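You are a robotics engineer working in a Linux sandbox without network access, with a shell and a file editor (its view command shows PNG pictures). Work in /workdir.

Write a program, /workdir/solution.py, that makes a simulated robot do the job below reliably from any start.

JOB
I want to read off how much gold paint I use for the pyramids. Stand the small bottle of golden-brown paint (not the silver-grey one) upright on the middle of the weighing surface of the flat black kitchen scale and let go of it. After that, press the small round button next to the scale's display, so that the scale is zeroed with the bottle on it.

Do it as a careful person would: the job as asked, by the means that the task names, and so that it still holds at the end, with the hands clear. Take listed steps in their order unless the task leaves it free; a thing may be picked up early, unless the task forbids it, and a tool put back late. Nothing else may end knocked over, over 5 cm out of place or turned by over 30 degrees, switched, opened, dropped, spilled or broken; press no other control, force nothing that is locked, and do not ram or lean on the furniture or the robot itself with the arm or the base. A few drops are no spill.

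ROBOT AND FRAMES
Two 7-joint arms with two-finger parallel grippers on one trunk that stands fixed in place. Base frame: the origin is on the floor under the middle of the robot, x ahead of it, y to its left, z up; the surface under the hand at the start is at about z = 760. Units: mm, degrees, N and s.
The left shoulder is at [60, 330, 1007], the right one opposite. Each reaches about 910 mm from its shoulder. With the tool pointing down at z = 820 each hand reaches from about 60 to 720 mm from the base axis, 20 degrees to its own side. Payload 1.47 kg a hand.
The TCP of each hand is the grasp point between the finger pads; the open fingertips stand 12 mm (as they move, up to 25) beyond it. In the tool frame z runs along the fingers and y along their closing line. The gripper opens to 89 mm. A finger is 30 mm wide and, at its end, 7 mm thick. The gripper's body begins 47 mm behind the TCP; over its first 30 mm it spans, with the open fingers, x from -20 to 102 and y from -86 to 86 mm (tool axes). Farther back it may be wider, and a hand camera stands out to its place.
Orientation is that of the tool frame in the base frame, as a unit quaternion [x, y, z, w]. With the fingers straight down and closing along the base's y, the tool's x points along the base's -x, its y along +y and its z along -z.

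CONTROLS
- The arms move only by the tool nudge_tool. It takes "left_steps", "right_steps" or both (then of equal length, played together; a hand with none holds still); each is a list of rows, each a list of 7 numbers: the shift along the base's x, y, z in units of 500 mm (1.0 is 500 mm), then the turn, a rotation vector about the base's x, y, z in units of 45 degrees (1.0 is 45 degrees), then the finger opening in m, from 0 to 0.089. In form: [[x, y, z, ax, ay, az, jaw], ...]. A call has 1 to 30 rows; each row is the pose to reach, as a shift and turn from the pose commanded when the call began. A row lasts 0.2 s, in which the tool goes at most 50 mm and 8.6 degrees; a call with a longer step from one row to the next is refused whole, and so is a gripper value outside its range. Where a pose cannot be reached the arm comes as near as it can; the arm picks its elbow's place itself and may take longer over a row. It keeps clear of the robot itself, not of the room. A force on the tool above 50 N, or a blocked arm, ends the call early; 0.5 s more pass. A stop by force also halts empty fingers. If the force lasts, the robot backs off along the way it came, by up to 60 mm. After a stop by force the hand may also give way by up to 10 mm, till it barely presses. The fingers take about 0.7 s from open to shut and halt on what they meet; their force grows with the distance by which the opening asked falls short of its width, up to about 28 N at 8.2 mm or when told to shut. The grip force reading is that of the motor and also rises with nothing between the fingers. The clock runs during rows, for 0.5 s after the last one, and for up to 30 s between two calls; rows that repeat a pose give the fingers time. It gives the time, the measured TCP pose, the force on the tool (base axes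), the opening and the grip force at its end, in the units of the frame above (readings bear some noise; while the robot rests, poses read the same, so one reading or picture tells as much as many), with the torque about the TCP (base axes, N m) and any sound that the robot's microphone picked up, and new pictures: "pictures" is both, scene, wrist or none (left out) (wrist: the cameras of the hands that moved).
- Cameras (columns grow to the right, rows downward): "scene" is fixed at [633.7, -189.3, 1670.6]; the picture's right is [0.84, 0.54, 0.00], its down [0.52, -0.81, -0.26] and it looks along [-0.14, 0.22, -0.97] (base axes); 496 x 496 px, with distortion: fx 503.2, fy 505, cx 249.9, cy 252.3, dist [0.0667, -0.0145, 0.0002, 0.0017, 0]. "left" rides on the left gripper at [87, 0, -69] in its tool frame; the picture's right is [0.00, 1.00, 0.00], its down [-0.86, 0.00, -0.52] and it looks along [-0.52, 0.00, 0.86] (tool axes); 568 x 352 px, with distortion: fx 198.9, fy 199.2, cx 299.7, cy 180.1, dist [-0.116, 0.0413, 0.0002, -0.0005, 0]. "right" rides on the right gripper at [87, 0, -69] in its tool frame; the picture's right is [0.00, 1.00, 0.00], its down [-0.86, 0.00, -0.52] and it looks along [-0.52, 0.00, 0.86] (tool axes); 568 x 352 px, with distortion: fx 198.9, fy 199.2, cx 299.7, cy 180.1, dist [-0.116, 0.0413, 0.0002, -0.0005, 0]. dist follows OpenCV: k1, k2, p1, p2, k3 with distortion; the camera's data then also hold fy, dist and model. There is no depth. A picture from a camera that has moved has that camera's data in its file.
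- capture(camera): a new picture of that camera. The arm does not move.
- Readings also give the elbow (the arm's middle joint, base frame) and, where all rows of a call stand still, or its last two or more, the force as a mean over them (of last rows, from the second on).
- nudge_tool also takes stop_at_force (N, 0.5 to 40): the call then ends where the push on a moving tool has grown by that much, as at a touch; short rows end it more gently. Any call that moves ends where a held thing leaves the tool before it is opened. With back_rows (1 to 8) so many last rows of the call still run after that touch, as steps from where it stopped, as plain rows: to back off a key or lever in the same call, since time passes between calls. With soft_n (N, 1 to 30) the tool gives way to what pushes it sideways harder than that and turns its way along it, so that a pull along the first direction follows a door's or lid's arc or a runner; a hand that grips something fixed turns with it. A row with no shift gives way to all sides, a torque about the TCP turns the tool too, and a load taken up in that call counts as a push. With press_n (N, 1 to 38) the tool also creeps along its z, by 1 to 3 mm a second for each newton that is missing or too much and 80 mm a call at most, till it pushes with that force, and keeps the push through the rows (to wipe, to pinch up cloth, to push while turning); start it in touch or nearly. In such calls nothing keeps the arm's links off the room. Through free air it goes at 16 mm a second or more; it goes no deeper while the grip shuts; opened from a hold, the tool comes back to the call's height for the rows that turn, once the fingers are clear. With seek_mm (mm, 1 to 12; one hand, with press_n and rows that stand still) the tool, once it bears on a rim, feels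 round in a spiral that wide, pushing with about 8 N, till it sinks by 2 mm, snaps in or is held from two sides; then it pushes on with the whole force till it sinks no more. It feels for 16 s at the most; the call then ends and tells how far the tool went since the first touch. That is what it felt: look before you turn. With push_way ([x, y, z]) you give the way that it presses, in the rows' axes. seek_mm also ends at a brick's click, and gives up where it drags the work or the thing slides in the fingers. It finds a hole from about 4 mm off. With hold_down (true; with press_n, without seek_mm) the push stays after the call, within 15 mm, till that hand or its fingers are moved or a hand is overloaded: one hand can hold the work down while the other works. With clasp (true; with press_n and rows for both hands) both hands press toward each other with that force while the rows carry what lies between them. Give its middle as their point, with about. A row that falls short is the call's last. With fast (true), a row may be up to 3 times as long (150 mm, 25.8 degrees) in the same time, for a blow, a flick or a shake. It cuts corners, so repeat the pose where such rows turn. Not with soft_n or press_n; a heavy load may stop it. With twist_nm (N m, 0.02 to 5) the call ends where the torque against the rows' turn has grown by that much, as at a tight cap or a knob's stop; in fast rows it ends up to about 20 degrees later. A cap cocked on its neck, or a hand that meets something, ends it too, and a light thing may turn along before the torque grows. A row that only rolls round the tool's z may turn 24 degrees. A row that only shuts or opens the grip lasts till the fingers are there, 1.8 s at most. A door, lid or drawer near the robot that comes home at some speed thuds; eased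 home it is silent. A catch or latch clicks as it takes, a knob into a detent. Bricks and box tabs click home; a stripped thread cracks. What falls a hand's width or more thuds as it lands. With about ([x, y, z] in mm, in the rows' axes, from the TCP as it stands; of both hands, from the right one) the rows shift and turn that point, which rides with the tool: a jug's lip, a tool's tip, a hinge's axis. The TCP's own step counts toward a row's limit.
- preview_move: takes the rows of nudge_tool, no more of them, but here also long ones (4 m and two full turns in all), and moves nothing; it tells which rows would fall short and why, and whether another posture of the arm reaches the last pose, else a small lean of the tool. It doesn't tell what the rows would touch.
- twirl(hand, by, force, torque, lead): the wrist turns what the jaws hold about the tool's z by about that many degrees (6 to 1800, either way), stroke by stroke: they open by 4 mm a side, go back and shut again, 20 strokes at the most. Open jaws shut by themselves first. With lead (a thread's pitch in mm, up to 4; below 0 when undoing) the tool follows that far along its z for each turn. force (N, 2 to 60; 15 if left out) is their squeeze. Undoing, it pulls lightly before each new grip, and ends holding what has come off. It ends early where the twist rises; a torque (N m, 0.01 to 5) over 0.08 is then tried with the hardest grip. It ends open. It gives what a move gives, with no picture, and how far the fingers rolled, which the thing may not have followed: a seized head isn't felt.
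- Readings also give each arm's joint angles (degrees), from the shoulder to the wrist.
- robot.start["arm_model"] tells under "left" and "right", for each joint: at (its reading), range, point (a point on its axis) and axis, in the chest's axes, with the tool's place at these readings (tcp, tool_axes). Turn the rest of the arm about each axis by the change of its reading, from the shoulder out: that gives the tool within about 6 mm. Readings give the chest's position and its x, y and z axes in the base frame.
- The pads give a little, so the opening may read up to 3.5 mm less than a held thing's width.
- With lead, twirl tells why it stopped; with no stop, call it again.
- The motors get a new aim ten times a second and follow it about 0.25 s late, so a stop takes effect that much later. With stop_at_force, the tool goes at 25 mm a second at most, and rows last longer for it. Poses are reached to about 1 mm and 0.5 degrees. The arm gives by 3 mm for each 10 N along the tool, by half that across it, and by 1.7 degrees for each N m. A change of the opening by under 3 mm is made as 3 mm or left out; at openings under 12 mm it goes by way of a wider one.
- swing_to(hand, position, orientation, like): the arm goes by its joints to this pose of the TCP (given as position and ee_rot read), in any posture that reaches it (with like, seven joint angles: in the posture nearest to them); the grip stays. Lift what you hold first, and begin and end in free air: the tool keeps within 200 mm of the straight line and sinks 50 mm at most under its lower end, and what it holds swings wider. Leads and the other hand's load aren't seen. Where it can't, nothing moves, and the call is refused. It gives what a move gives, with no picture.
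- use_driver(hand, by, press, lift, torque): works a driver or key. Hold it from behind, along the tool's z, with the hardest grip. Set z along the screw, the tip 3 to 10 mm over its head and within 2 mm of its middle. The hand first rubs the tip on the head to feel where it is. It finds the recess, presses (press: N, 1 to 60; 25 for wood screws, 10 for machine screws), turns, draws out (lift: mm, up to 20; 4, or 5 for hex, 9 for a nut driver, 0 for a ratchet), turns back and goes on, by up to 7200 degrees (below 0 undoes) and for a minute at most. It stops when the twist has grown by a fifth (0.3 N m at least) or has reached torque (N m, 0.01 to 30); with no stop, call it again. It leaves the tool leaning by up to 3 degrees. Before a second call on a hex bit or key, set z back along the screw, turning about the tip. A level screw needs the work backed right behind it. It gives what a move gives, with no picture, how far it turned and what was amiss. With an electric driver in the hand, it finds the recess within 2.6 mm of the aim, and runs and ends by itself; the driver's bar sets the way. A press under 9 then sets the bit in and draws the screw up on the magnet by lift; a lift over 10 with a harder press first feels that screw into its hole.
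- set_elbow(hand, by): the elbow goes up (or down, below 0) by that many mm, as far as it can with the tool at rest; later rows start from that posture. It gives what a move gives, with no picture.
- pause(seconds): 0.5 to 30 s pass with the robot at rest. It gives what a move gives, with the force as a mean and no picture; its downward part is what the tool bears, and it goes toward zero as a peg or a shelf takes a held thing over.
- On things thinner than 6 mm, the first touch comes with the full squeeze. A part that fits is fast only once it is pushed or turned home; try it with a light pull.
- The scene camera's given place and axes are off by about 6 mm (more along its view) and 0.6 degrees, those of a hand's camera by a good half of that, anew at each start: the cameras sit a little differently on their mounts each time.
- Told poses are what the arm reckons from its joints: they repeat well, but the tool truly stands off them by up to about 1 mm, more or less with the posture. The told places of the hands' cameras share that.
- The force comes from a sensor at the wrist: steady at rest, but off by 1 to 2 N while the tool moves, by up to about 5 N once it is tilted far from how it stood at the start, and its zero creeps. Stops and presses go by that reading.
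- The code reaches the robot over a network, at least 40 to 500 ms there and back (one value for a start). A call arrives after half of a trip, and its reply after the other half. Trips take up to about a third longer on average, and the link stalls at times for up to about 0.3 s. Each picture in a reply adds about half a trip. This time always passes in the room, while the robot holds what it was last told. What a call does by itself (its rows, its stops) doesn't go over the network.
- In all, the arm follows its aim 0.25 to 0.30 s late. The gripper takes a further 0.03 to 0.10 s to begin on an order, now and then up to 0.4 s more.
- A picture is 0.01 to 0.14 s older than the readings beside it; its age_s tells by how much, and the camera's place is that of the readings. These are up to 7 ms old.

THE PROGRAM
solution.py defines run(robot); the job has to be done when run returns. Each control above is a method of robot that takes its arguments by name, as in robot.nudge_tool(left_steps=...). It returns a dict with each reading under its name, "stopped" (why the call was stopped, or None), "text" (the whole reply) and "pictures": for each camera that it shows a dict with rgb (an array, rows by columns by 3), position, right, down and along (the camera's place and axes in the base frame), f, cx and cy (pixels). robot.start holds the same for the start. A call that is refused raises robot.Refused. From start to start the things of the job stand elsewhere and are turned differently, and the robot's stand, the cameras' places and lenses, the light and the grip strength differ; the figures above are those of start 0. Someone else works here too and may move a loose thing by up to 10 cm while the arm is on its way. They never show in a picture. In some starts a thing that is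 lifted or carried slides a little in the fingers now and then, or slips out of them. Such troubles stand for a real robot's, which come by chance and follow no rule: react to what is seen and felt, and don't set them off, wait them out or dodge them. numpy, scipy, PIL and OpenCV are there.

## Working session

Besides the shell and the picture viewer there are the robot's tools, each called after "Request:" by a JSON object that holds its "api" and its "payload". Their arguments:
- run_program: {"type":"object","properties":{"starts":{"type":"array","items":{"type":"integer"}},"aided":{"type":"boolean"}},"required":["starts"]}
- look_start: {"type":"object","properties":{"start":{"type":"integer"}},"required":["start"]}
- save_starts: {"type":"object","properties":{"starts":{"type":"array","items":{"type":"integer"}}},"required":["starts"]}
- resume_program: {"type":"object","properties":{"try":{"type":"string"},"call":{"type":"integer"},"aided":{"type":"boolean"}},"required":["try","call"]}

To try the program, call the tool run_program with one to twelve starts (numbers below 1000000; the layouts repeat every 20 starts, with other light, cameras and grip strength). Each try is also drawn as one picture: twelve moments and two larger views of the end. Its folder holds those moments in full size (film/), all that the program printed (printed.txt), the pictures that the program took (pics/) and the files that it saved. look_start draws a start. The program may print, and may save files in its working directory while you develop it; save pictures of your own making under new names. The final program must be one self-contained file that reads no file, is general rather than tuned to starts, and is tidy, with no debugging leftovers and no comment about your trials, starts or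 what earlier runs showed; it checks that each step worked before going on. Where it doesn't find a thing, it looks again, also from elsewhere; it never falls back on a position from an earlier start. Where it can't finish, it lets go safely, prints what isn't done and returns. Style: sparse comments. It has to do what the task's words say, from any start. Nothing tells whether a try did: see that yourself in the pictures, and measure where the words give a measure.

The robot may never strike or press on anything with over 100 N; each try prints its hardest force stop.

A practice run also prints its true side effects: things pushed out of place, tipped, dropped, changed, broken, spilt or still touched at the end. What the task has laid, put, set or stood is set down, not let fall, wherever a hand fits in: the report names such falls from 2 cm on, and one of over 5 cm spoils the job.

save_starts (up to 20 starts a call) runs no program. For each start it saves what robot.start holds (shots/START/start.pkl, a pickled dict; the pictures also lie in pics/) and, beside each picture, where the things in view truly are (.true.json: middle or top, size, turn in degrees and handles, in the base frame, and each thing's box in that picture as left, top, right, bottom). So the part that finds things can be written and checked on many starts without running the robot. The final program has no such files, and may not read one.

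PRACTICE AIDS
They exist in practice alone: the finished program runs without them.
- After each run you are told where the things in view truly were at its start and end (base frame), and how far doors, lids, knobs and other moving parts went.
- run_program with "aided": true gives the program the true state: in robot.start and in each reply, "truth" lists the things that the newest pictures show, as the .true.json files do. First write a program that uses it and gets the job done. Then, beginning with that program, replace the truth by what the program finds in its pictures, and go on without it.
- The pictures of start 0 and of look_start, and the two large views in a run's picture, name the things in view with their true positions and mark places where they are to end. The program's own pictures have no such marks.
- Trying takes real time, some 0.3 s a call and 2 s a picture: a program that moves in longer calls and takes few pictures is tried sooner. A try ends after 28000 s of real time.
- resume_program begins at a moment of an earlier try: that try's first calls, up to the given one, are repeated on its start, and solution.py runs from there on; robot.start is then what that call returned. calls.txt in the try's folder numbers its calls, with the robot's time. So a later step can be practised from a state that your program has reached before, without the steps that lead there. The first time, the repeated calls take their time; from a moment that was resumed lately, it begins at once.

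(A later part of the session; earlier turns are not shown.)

View /workdir/dev/m_scene0.png

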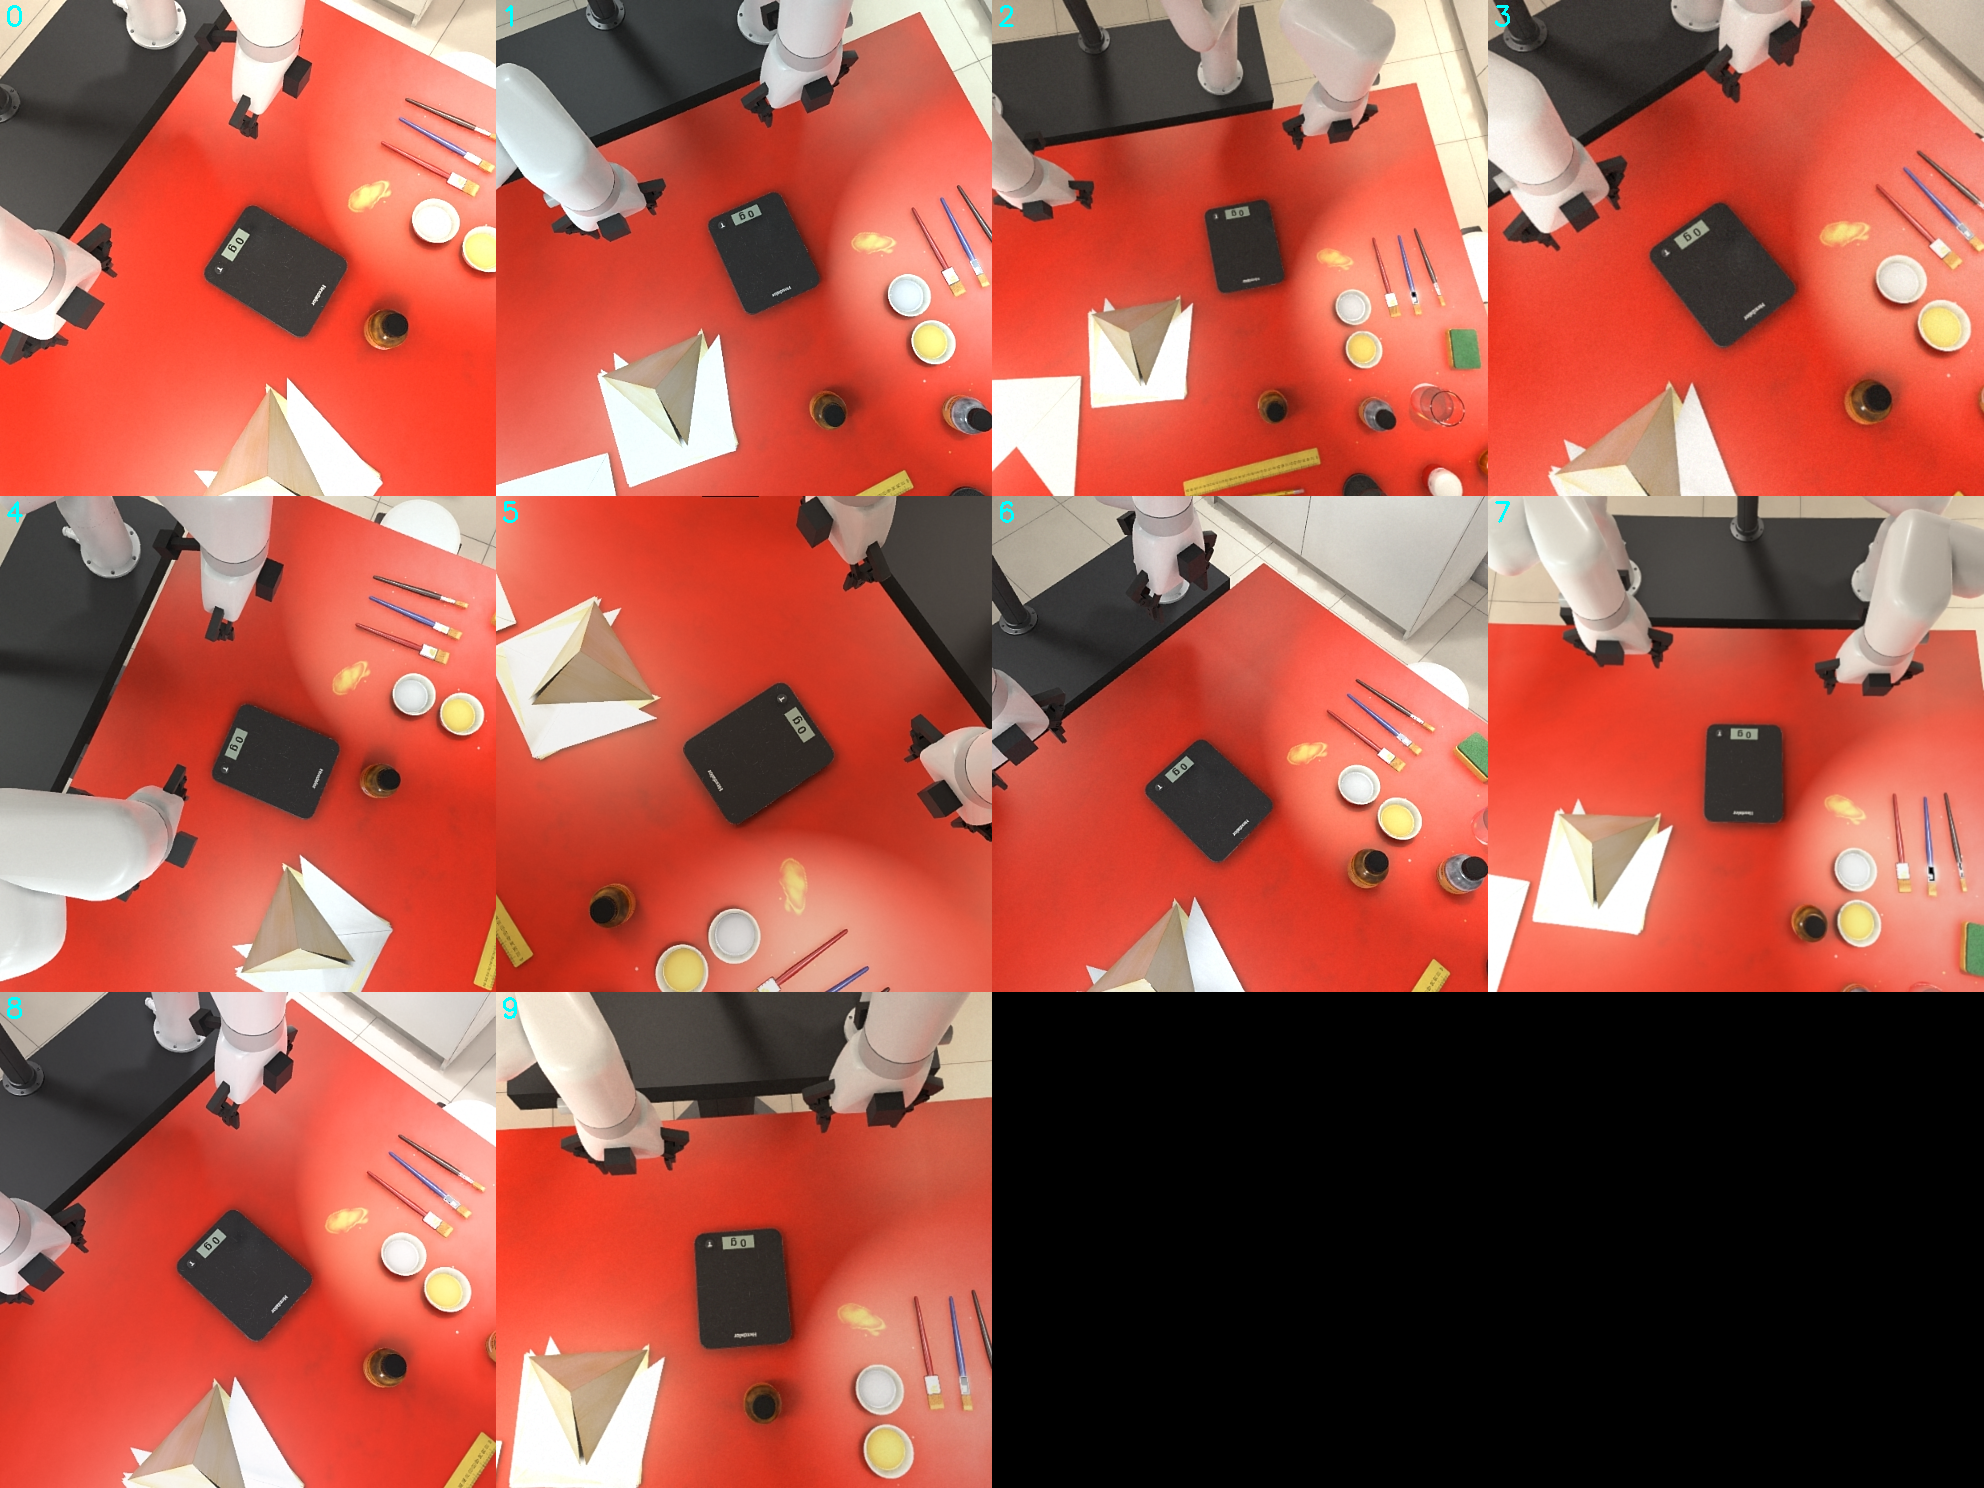

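View /workdir/dev/m_scene1.png

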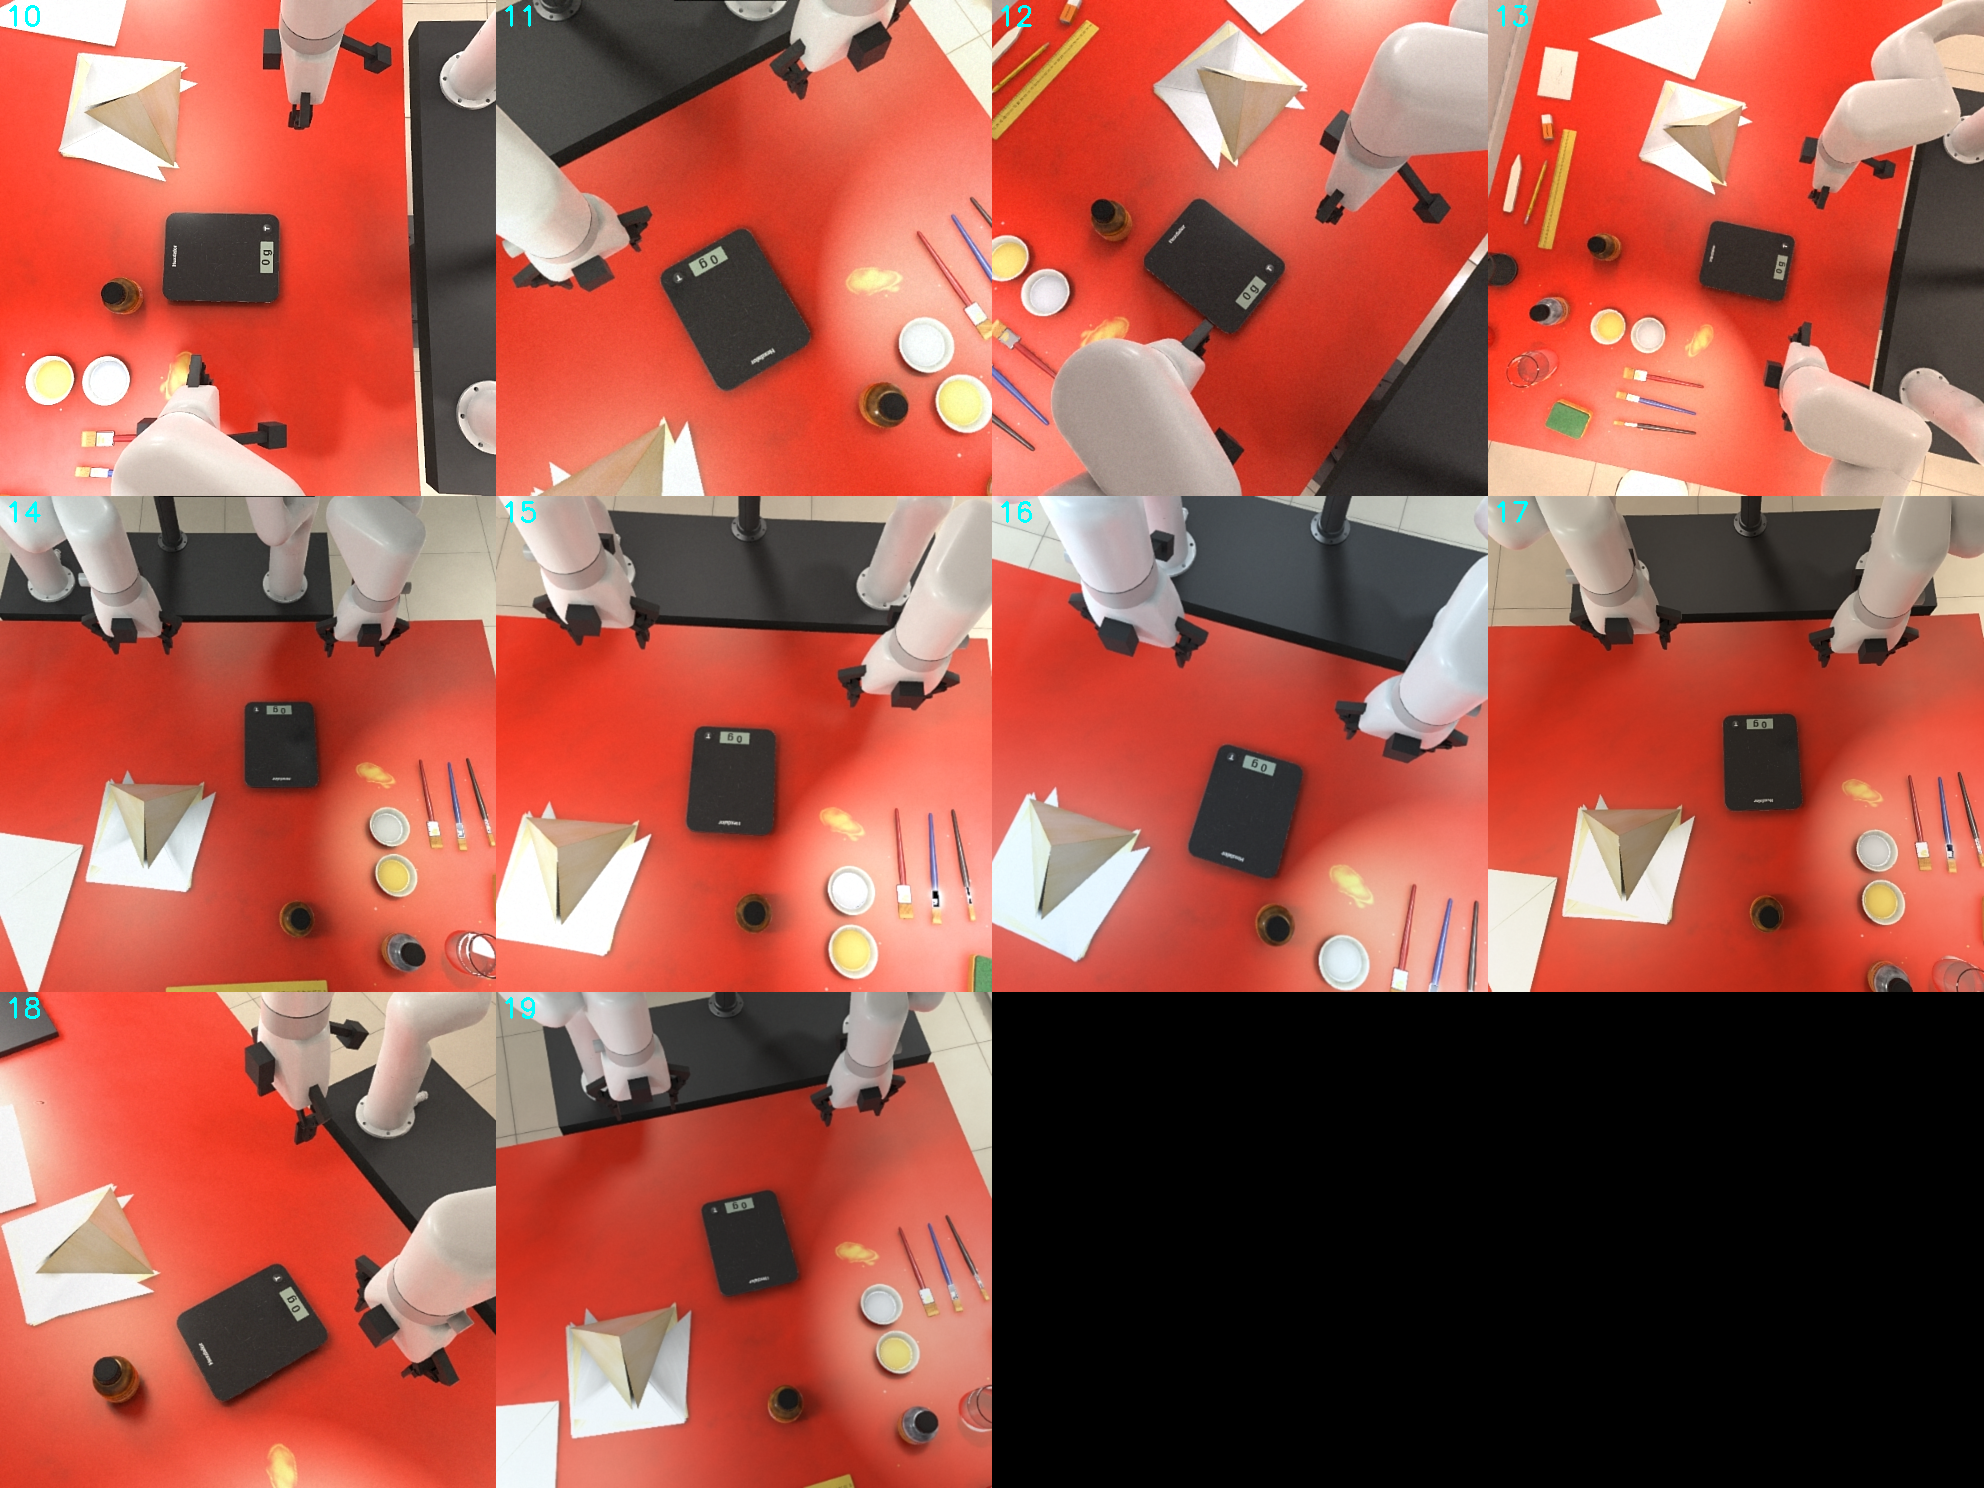

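```bash
cd /workdir; cat > dev/tr.py <<'E'
import json,pickle
for s in range(20):
    T={}
    for c in ['scene','left','right']:
        for t in json.load(open(f'shots/{s}/pics/000_{c}.true.json'))['things']:
            T.setdefault(t['name'],t)
    d=pickle.load(open(f'shots/{s}/start.pkl','rb'))
    print('==',s,'L',d['left_position'],'R',d['right_position'],'cam',d['pictures']['scene']['position'], 'chest', d['chest position'])
    for n,t in T.items():
        if any(k in n for k in ['bottle','scale','cap']):
            print('   ',n,t.get('centre',t.get('top')),t.get('size'),t.get('yaw'),t.get('foot_top_z'))
    print('    others:',[(n,[int(v) for v in t['centre']]) for n,t in T.items() if not any(k in n for k in ['bottle','scale','cap'])])
E
python3 dev/tr.py
```

```text
== 0 L [435.4, 156.5, 1001.4] R [405.5, -222.8, 1068.5] cam [ 633.7 -189.3 1670.6] chest [0.1, 0.1, 1007.1]
    gold paint bottle [777.0, 8.0, 807.0] [64.0, 64.0, 94.0] -121.0 [760.0, 854.0]
    kitchen scale pan [578.0, 0.0, 778.0] [146.0, 140.0] -90.0 None
    kitchen scale tare button [474.0, -55.0, 779.0] None None None
    kitchen scale [560.0, 0.0, 769.0] [170.0, 220.0, 18.0] -90.0 [760.0, 778.0]
    gold paint cap [777.0, 8.0, 849.0] [37.0, 37.0, 19.0] -121.0 [840.0, 859.0]
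    others: [('dish of silver paint', [760, 230, 774]), ('wide flat brush', [701, 330, 767]), ('folded gold pyramid', [724, -292, 792]), ('medium flat brush', [706, 389, 766])]
== 1 L [413.3, 207.9, 1070.6] R [450.7, -106.2, 1010.1] cam [ 699.3    6.5 1740. ] chest [-0.1, 0.1, 1006.9]
    gold paint bottle [892.0, 86.0, 807.0] [64.0, 64.0, 94.0] 22.0 [760.0, 854.0]
    kitchen scale pan [578.0, 100.0, 778.0] [146.0, 140.0] -90.0 None
    kitchen scale tare button [474.0, 45.0, 779.0] None None None
    kitchen scale [560.0, 100.0, 769.0] [170.0, 220.0, 18.0] -90.0 [760.0, 778.0]
    others: [('folded gold pyramid', [724, -192, 792]), ('top silver blank', [778, -189, 764]), ('gold pyramid blank', [785, -199, 763]), ('silver pyramid blank', [785, -206, 761])]
== 2 L [425.8, 478.8, 1028.6] R [460.6, -45.3, 1000.7] cam [ 760.1  252.1 1758.6] chest [0.1, -0.1, 1007.0]
    gold paint bottle [943.0, 293.0, 807.0] [64.0, 64.0, 94.0] -143.0 [760.0, 854.0]
    kitchen scale pan [578.0, 300.0, 778.0] [146.0, 140.0] -90.0 None
    kitchen scale tare button [474.0, 245.0, 779.0] None None None
    kitchen scale [560.0, 300.0, 769.0] [170.0, 220.0, 18.0] -90.0 [760.0, 778.0]
    others: [('folded gold pyramid', [724, 8, 792]), ('top silver blank', [778, 11, 764]), ('gold pyramid blank', [785, 1, 763]), ('silver pyramid blank', [785, -6, 761]), ('wide flat brush', [701, 630, 767]), ('dish of silver paint', [760, 530, 774]), ('medium flat brush', [706, 689, 766])]
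== 3 L [429.0, 173.4, 1037.5] R [440.7, -142.3, 993.4] cam [ 801.8 -158.9 1692.9] chest [-0.2, 0.1, 1006.9]
    gold paint bottle [873.0, 49.0, 807.0] [64.0, 64.0, 94.0] 67.0 [760.0, 854.0]
    kitchen scale pan [578.0, 0.0, 778.0] [146.0, 140.0] -90.0 None
    kitchen scale tare button [474.0, -55.0, 779.0] None None None
    kitchen scale [560.0, 0.0, 769.0] [170.0, 220.0, 18.0] -90.0 [760.0, 778.0]
    others: [('folded gold pyramid', [724, -292, 792]), ('dish of silver paint', [760, 230, 774]), ('wide flat brush', [701, 330, 767]), ('top silver blank', [777, -289, 764]), ('gold pyramid blank', [785, -299, 763]), ('silver pyramid blank', [785, -306, 761])]
== 4 L [412.7, 208.5, 1053.7] R [446.6, -122.0, 1054.5] cam [ 537.2  -41.  1686.4] chest [0.0, 0.0, 1006.9]
    gold paint bottle [760.0, 93.0, 807.0] [64.0, 64.0, 94.0] -166.0 [760.0, 854.0]
    kitchen scale pan [578.0, 50.0, 778.0] [146.0, 140.0] -90.0 None
    kitchen scale tare button [474.0, -5.0, 779.0] None None None
    kitchen scale [560.0, 50.0, 769.0] [170.0, 220.0, 18.0] -90.0 [760.0, 778.0]
    gold paint cap [760.0, 93.0, 849.0] [37.0, 37.0, 19.0] -166.0 [840.0, 859.0]
    others: [('folded gold pyramid', [724, -242, 792])]
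== 5 L [422.5, 189.1, 1039.1] R [369.4, -128.0, 1073.2] cam [ 656.5  116.5 1756.9] chest [0.1, 0.1, 1007.0]
    gold paint bottle [899.0, 81.0, 807.0] [64.0, 64.0, 94.0] -50.0 [760.0, 854.0]
    kitchen scale pan [578.0, 0.0, 778.0] [146.0, 140.0] -90.0 None
    kitchen scale tare button [474.0, -55.0, 779.0] None None None
    kitchen scale [560.0, 0.0, 769.0] [170.0, 220.0, 18.0] -90.0 [760.0, 778.0]
    others: [('wide flat brush', [701, 330, 767]), ('dish of silver paint', [760, 230, 774]), ('medium flat brush', [706, 389, 766])]
== 6 L [365.6, 140.4, 1086.1] R [420.7, -192.3, 1080.8] cam [ 803.8 -182.3 1697. ] chest [0.0, 0.0, 1006.8]
    gold paint bottle [874.0, 109.0, 807.0] [64.0, 64.0, 94.0] 107.0 [760.0, 854.0]
    kitchen scale pan [578.0, 0.0, 778.0] [146.0, 140.0] -90.0 None
    kitchen scale tare button [474.0, -55.0, 779.0] None None None
    kitchen scale [560.0, 0.0, 769.0] [170.0, 220.0, 18.0] -90.0 [760.0, 778.0]
    others: [('folded gold pyramid', [724, -292, 792])]
== 7 L [448.9, 196.5, 998.8] R [415.8, -203.8, 1025.9] cam [ 766.8   -3.9 1717.6] chest [-0.1, -0.0, 1006.9]
    gold paint bottle [862.0, 133.0, 807.0] [64.0, 64.0, 94.0] -103.0 [760.0, 854.0]
    kitchen scale pan [578.0, 0.0, 778.0] [146.0, 140.0] -90.0 None
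    kitchen scale tare button [474.0, -55.0, 779.0] None None None
    kitchen scale [560.0, 0.0, 769.0] [170.0, 220.0, 18.0] -90.0 [760.0, 778.0]
    gold paint cap [862.0, 133.0, 849.0] [37.0, 37.0, 19.0] -103.0 [840.0, 859.0]
    others: [('wide flat brush', [701, 330, 767]), ('dish of silver paint', [760, 230, 774]), ('folded gold pyramid', [724, -292, 792]), ('medium flat brush', [706, 389, 766]), ('narrow flat brush', [696, 443, 766])]
== 8 L [434.0, 161.3, 1048.5] R [408.8, -216.7, 1044.9] cam [ 720.5 -154.9 1705.3] chest [-0.1, 0.0, 1007.0]
    gold paint bottle [862.0, 40.0, 807.0] [64.0, 64.0, 94.0] -4.0 [760.0, 854.0]
    kitchen scale pan [578.0, 0.0, 778.0] [146.0, 140.0] -90.0 None
    kitchen scale tare button [474.0, -55.0, 779.0] None None None
    kitchen scale [560.0, 0.0, 769.0] [170.0, 220.0, 18.0] -90.0 [760.0, 778.0]
    others: [('folded gold pyramid', [724, -292, 792]), ('dish of silver paint', [760, 230, 774]), ('wide flat brush', [701, 330, 767])]
== 9 L [428.7, 174.8, 1070.6] R [439.7, -145.7, 1000.2] cam [ 734.2   -8.1 1674.1] chest [-0.0, 0.1, 1006.9]
    gold paint bottle [818.0, 21.0, 807.0] [64.0, 64.0, 94.0] 82.0 [760.0, 854.0]
    kitchen scale pan [628.0, 0.0, 778.0] [146.0, 140.0] -90.0 None
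    kitchen scale tare button [524.0, -55.0, 779.0] None None None
    kitchen scale [610.0, 0.0, 769.0] [170.0, 220.0, 18.0] -90.0 [760.0, 778.0]
    gold paint cap [818.0, 21.0, 849.0] [37.0, 37.0, 19.0] 82.0 [840.0, 859.0]
    others: [('folded gold pyramid', [774, -292, 792])]
== 10 L [564.2, 305.9, 1017.7] R [435.2, -157.2, 1022.4] cam [ 493.9  195.3 1684.9] chest [-0.0, 0.2, 1006.9]
    gold paint bottle [740.0, 129.0, 807.0] [64.0, 64.0, 94.0] 146.0 [760.0, 854.0]
    kitchen scale pan [578.0, 50.0, 778.0] [146.0, 140.0] -90.0 None
    kitchen scale tare button [474.0, -5.0, 779.0] None None None
    gold paint cap [740.0, 129.0, 849.0] [37.0, 37.0, 19.0] 146.0 [840.0, 859.0]
    kitchen scale [560.0, 50.0, 769.0] [170.0, 220.0, 18.0] -90.0 [760.0, 778.0]
    others: [('wide flat brush', [701, 380, 767]), ('dish of silver paint', [760, 280, 774]), ('medium flat brush', [706, 439, 766]), ('narrow flat brush', [696, 493, 766]), ('folded gold pyramid', [724, -242, 792]), ('dish of gold paint', [860, 280, 774]), ('top silver blank', [777, -239, 764]), ('gold pyramid blank', [785, -249, 763]), ('silver pyramid blank', [785, -256, 761])]
== 11 L [400.2, 232.8, 1066.3] R [444.6, -127.9, 984.0] cam [ 671.3  -36.  1707.4] chest [-0.1, -0.0, 1007.2]
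    gold paint bottle [802.0, 123.0, 807.0] [64.0, 64.0, 94.0] 103.0 [760.0, 854.0]
    kitchen scale pan [578.0, 0.0, 778.0] [146.0, 140.0] -90.0 None
    kitchen scale tare button [474.0, -55.0, 779.0] None None None
    kitchen scale [560.0, 0.0, 769.0] [170.0, 220.0, 18.0] -90.0 [760.0, 778.0]
    others: [('folded gold pyramid', [724, -292, 792]), ('top silver blank', [778, -289, 764]), ('gold pyramid blank', [785, -299, 763]), ('silver pyramid blank', [785, -306, 761])]
== 12 L [458.5, 187.9, 1068.9] R [435.9, -156.8, 1053.4] cam [ 396.5  117.  1678.3] chest [0.1, -0.0, 1007.2]
    gold paint bottle [757.0, 58.0, 807.0] [64.0, 64.0, 94.0] 43.0 [760.0, 854.0]
    kitchen scale pan [578.0, 0.0, 778.0] [146.0, 140.0] -90.0 None
    kitchen scale tare button [474.0, -55.0, 779.0] None None None
    kitchen scale [560.0, 0.0, 769.0] [170.0, 220.0, 18.0] -90.0 [760.0, 778.0]
    gold paint cap [757.0, 58.0, 849.0] [37.0, 37.0, 19.0] 43.0 [840.0, 859.0]
    others: [('folded gold pyramid', [724, -292, 792]), ('dish of silver paint', [760, 230, 774]), ('wide flat brush', [701, 330, 767]), ('medium flat brush', [706, 389, 766])]
== 13 L [445.7, 286.9, 1044.2] R [455.5, -81.5, 1009.1] cam [ 559.3  164.3 1767.7] chest [-0.1, 0.0, 1007.0]
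    gold paint bottle [912.0, 142.0, 807.0] [64.0, 64.0, 94.0] -50.0 [760.0, 854.0]
    kitchen scale pan [578.0, 100.0, 778.0] [146.0, 140.0] -90.0 None
    kitchen scale tare button [474.0, 45.0, 779.0] None None None
    kitchen scale [560.0, 100.0, 769.0] [170.0, 220.0, 18.0] -90.0 [760.0, 778.0]
    others: [('folded gold pyramid', [724, -192, 792]), ('wide flat brush', [701, 430, 767]), ('dish of silver paint', [760, 330, 774]), ('top silver blank', [778, -189, 764]), ('gold pyramid blank', [785, -199, 763]), ('silver pyramid blank', [785, -206, 761]), ('medium flat brush', [706, 489, 766])]
== 14 L [439.8, 436.0, 984.8] R [462.5, 22.3, 1029.6] cam [ 935.7  221.8 1703. ] chest [-0.1, 0.1, 1007.0]
    gold paint bottle [944.0, 320.0, 807.0] [64.0, 64.0, 94.0] -1.0 [760.0, 854.0]
    kitchen scale pan [578.0, 300.0, 778.0] [146.0, 140.0] -90.0 None
    kitchen scale tare button [474.0, 245.0, 779.0] None None None
    kitchen scale [560.0, 300.0, 769.0] [170.0, 220.0, 18.0] -90.0 [760.0, 778.0]
    others: [('folded gold pyramid', [724, 8, 792]), ('dish of silver paint', [760, 530, 774]), ('wide flat brush', [701, 630, 767]), ('top silver blank', [778, 11, 764]), ('gold pyramid blank', [785, 1, 763]), ('silver pyramid blank', [785, -6, 761]), ('medium flat brush', [706, 689, 766])]
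== 15 L [475.8, 241.6, 1002.1] R [423.6, -187.6, 1060.2] cam [ 802.    39.5 1670.5] chest [-0.0, -0.1, 1007.1]
    gold paint bottle [809.0, 54.0, 807.0] [64.0, 64.0, 94.0] 101.0 [760.0, 854.0]
    kitchen scale pan [578.0, 0.0, 778.0] [146.0, 140.0] -90.0 None
    kitchen scale tare button [474.0, -55.0, 779.0] None None None
    kitchen scale [560.0, 0.0, 769.0] [170.0, 220.0, 18.0] -90.0 [760.0, 778.0]
    gold paint cap [809.0, 54.0, 849.0] [37.0, 37.0, 19.0] 101.0 [840.0, 859.0]
    others: [('wide flat brush', [701, 330, 767]), ('dish of silver paint', [760, 230, 774]), ('medium flat brush', [706, 389, 766]), ('narrow flat brush', [696, 443, 766]), ('folded gold pyramid', [724, -292, 792]), ('dish of gold paint', [860, 230, 774])]
== 16 L [431.9, 166.4, 999.2] R [425.5, -181.9, 1078.1] cam [ 678.    18.9 1659.3] chest [-0.1, -0.1, 1007.1]
    gold paint bottle [737.0, 103.0, 807.0] [64.0, 64.0, 94.0] 121.0 [760.0, 854.0]
    kitchen scale pan [578.0, 0.0, 778.0] [146.0, 140.0] -90.0 None
    kitchen scale tare button [474.0, -55.0, 779.0] None None None
    kitchen scale [560.0, 0.0, 769.0] [170.0, 220.0, 18.0] -90.0 [760.0, 778.0]
    gold paint cap [737.0, 103.0, 849.0] [37.0, 37.0, 19.0] 121.0 [840.0, 859.0]
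    others: [('dish of silver paint', [760, 230, 774]), ('wide flat brush', [701, 330, 767]), ('folded gold pyramid', [724, -292, 792]), ('medium flat brush', [706, 389, 766]), ('narrow flat brush', [696, 443, 766])]
== 17 L [437.8, 149.8, 1025.6] R [405.0, -223.6, 1045.8] cam [ 787.6  -65.5 1710.1] chest [0.1, 0.0, 1006.8]
    gold paint bottle [876.0, -5.0, 807.0] [64.0, 64.0, 94.0] 17.0 [760.0, 854.0]
    kitchen scale pan [578.0, 0.0, 778.0] [146.0, 140.0] -90.0 None
    kitchen scale tare button [474.0, -55.0, 779.0] None None None
    kitchen scale [560.0, 0.0, 769.0] [170.0, 220.0, 18.0] -90.0 [760.0, 778.0]
    others: [('folded gold pyramid', [724, -292, 792]), ('dish of silver paint', [760, 230, 774]), ('wide flat brush', [701, 330, 767])]
== 18 L [450.8, 106.3, 1002.3] R [413.1, -208.5, 1086.6] cam [ 699.2  187.4 1642.4] chest [-0.1, -0.0, 1006.9]
    gold paint bottle [794.0, -83.0, 807.0] [64.0, 64.0, 94.0] 177.0 [760.0, 854.0]
    kitchen scale pan [578.0, -50.0, 778.0] [146.0, 140.0] -90.0 None
    kitchen scale tare button [474.0, -105.0, 779.0] None None None
    kitchen scale [560.0, -50.0, 769.0] [170.0, 220.0, 18.0] -90.0 [760.0, 778.0]
    gold paint cap [794.0, -83.0, 849.0] [37.0, 37.0, 19.0] 177.0 [840.0, 859.0]
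    others: [('dish of silver paint', [760, 180, 774]), ('wide flat brush', [701, 280, 767]), ('medium flat brush', [706, 339, 766]), ('folded gold pyramid', [724, -342, 792]), ('narrow flat brush', [696, 393, 766])]
== 19 L [446.5, 120.5, 1022.2] R [388.9, -250.5, 1086.2] cam [1033.5 -234.  2013. ] chest [0.2, -0.0, 1007.0]
    gold paint bottle [906.0, -112.0, 807.0] [64.0, 64.0, 94.0] -120.0 [760.0, 854.0]
    kitchen scale pan [578.0, -100.0, 778.0] [146.0, 140.0] -90.0 None
    kitchen scale tare button [474.0, -155.0, 779.0] None None None
    kitchen scale [560.0, -100.0, 769.0] [170.0, 220.0, 18.0] -90.0 [760.0, 778.0]
    others: [('wide flat brush', [701, 230, 767]), ('dish of silver paint', [760, 130, 774]), ('medium flat brush', [706, 289, 766]), ('narrow flat brush', [696, 343, 766])]
```

View /workdir/dev/m_left0.png

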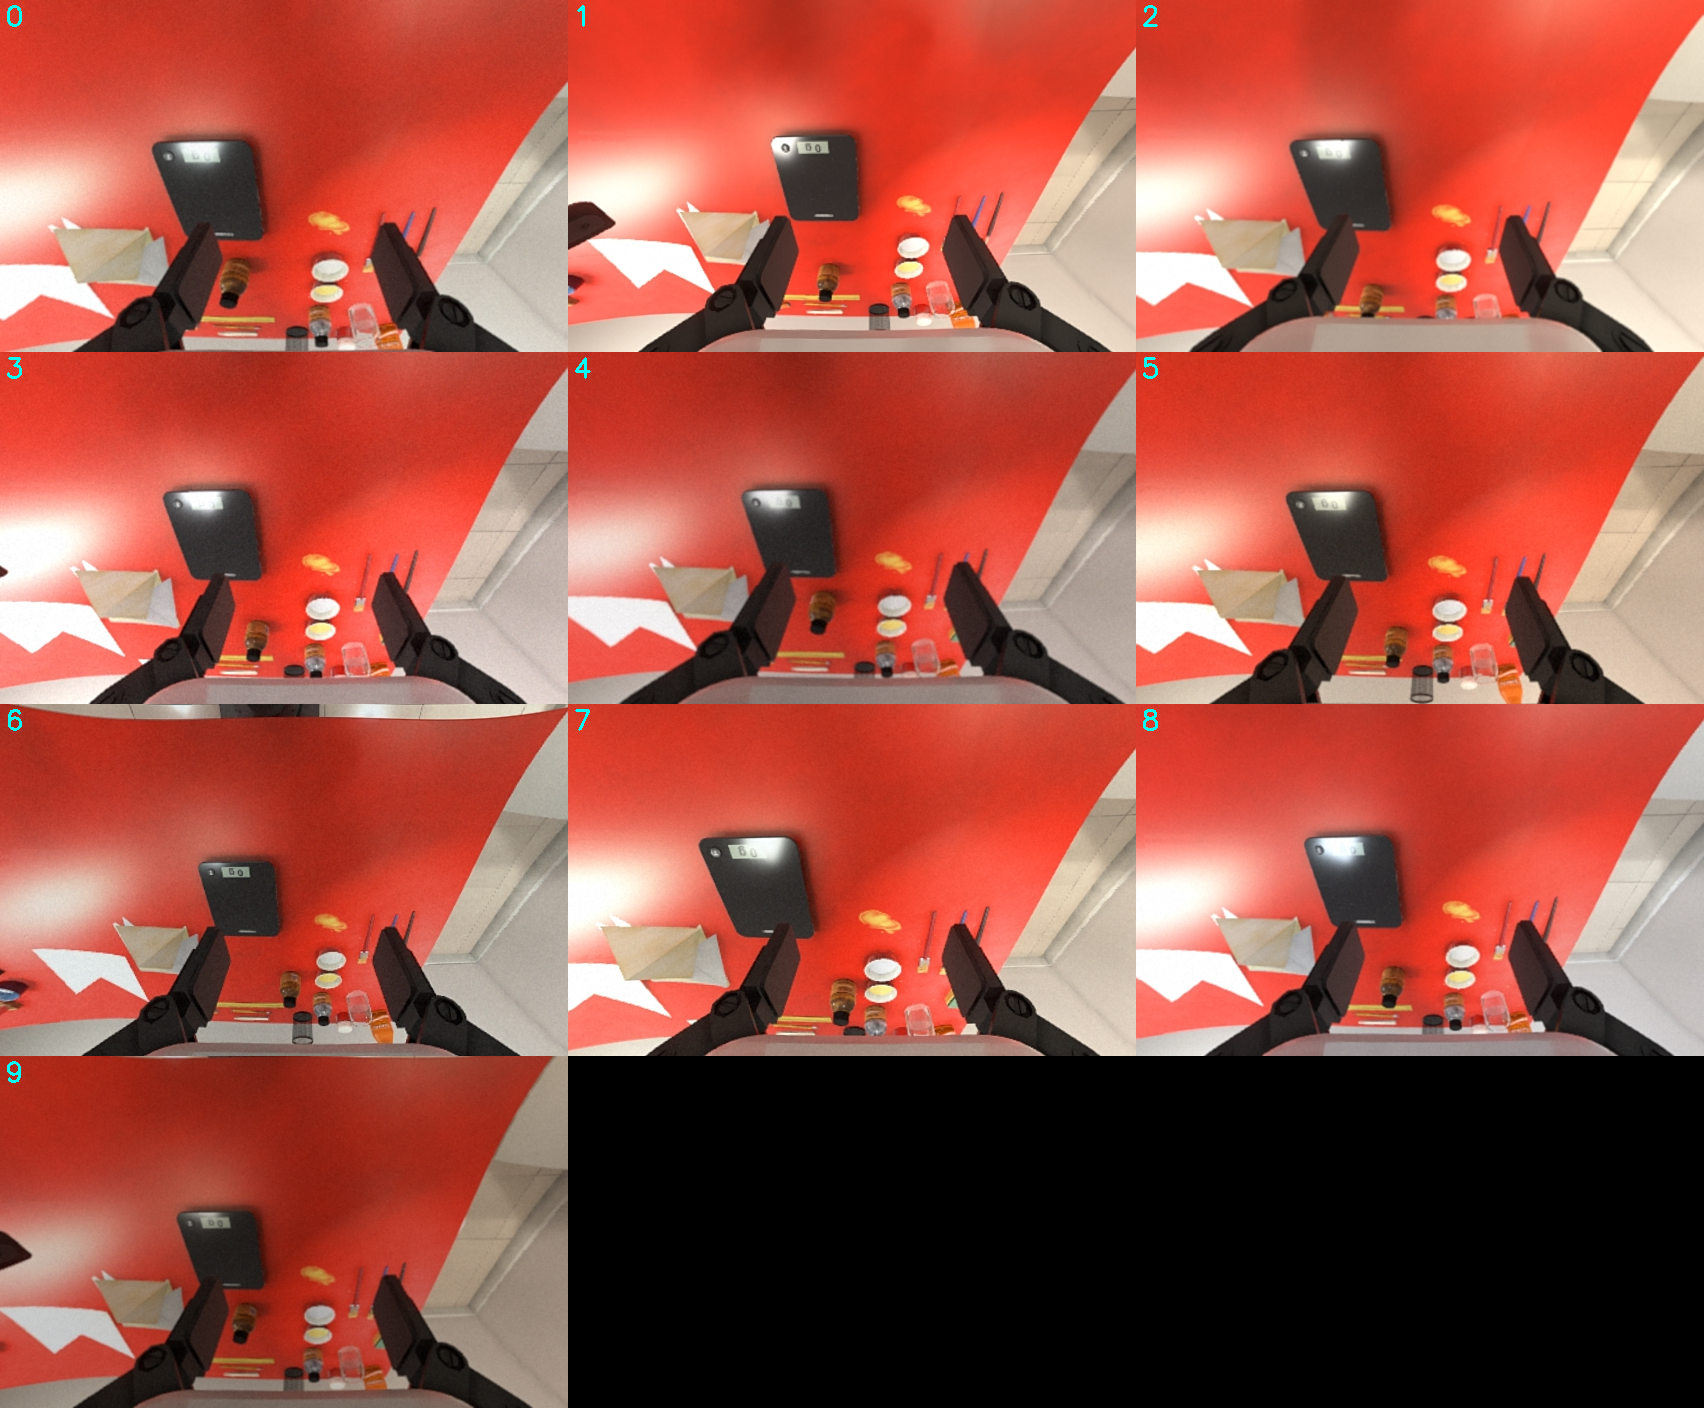

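```bash
cd /workdir; cat > dev/crop.py <<'E'
import pickle, json, numpy as np, cv2
ims=[]
for s in range(20):
    d=pickle.load(open(f'shots/{s}/start.pkl','rb'))
    p=d['pictures']['scene']
    t=[t for t in json.load(open(f'shots/{s}/pics/000_scene.true.json'))['things'] if t['name']=='gold paint bottle'][0]
    b=t['box'];cx=(b[0]+b[2])//2;cy=(b[1]+b[3])//2
    im=np.pad(p['rgb'],((50,50),(50,50),(0,0)))[cy+10:cy+90,cx+10:cx+90]
    ims.append(cv2.resize(im,None,fx=4,fy=4,interpolation=cv2.INTER_CUBIC))
    print(s,p['f'],p['dist'],p['model'],[ (d['pictures'][c]['f'],d['pictures'][c]['dist'][:2]) for c in ('left','right')])
cv2.imwrite('dev/crop.png',np.vstack([np.hstack(ims[r*5:r*5+5]) for r in range(4)])[...,::-1])
E
python3 dev/crop.py
```

```text
0 503.2 [ 0.0667 -0.0145  0.0002  0.0017  0.    ] radial [(198.9, array([-0.116 ,  0.0413])), (198.9, array([-0.116 ,  0.0413]))]
1 473.4 [ 0.0667 -0.0145  0.0002  0.0017  0.    ] radial [(198.9, array([-0.116 ,  0.0413])), (198.9, array([-0.116 ,  0.0413]))]
2 395.7 [ 0.0667 -0.0145  0.0002  0.0017  0.    ] radial [(198.9, array([-0.116 ,  0.0413])), (198.9, array([-0.116 ,  0.0413]))]
3 558.3 [ 0.0667 -0.0145  0.0002  0.0017  0.    ] radial [(198.9, array([-0.116 ,  0.0413])), (198.9, array([-0.116 ,  0.0413]))]
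4 454.3 [ 0.0667 -0.0145  0.0002  0.0017  0.    ] radial [(198.9, array([-0.116 ,  0.0413])), (198.9, array([-0.116 ,  0.0413]))]
5 563.6 [ 0.0667 -0.0145  0.0002  0.0017  0.    ] radial [(198.9, array([-0.116 ,  0.0413])), (198.9, array([-0.116 ,  0.0413]))]
6 472.7 [ 0.0667 -0.0145  0.0002  0.0017  0.    ] radial [(198.9, array([-0.116 ,  0.0413])), (198.9, array([-0.116 ,  0.0413]))]
7 440.1 [ 0.0667 -0.0145  0.0002  0.0017  0.    ] radial [(198.9, array([-0.116 ,  0.0413])), (198.9, array([-0.116 ,  0.0413]))]
8 497.0 [ 0.0667 -0.0145  0.0002  0.0017  0.    ] radial [(198.9, array([-0.116 ,  0.0413])), (198.9, array([-0.116 ,  0.0413]))]
9 476.8 [ 0.0667 -0.0145  0.0002  0.0017  0.    ] radial [(198.9, array([-0.116 ,  0.0413])), (198.9, array([-0.116 ,  0.0413]))]
10 478.9 [ 0.0667 -0.0145  0.0002  0.0017  0.    ] radial [(198.9, array([-0.116 ,  0.0413])), (198.9, array([-0.116 ,  0.0413]))]
11 576.5 [ 0.0667 -0.0145  0.0002  0.0017  0.    ] radial [(198.9, array([-0.116 ,  0.0413])), (198.9, array([-0.116 ,  0.0413]))]
12 505.7 [ 0.0667 -0.0145  0.0002  0.0017  0.    ] radial [(198.9, array([-0.116 ,  0.0413])), (198.9, array([-0.116 ,  0.0413]))]
13 387.9 [ 0.0667 -0.0145  0.0002  0.0017  0.    ] radial [(198.9, array([-0.116 ,  0.0413])), (198.9, array([-0.116 ,  0.0413]))]
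14 421.9 [ 0.0667 -0.0145  0.0002  0.0017  0.    ] radial [(198.9, array([-0.116 ,  0.0413])), (198.9, array([-0.116 ,  0.0413]))]
15 460.5 [ 0.0667 -0.0145  0.0002  0.0017  0.    ] radial [(198.9, array([-0.116 ,  0.0413])), (198.9, array([-0.116 ,  0.0413]))]
16 472.1 [ 0.0667 -0.0145  0.0002  0.0017  0.    ] radial [(198.9, array([-0.116 ,  0.0413])), (198.9, array([-0.116 ,  0.0413]))]
17 428.6 [ 0.0667 -0.0145  0.0002  0.0017  0.    ] radial [(198.9, array([-0.116 ,  0.0413])), (198.9, array([-0.116 ,  0.0413]))]
18 519.5 [ 0.0667 -0.0145  0.0002  0.0017  0.    ] radial [(198.9, array([-0.116 ,  0.0413])), (198.9, array([-0.116 ,  0.0413]))]
19 621.9 [ 0.0667 -0.0145  0.0002  0.0017  0.    ] radial [(198.9, array([-0.116 ,  0.0413])), (198.9, array([-0.116 ,  0.0413]))]
```

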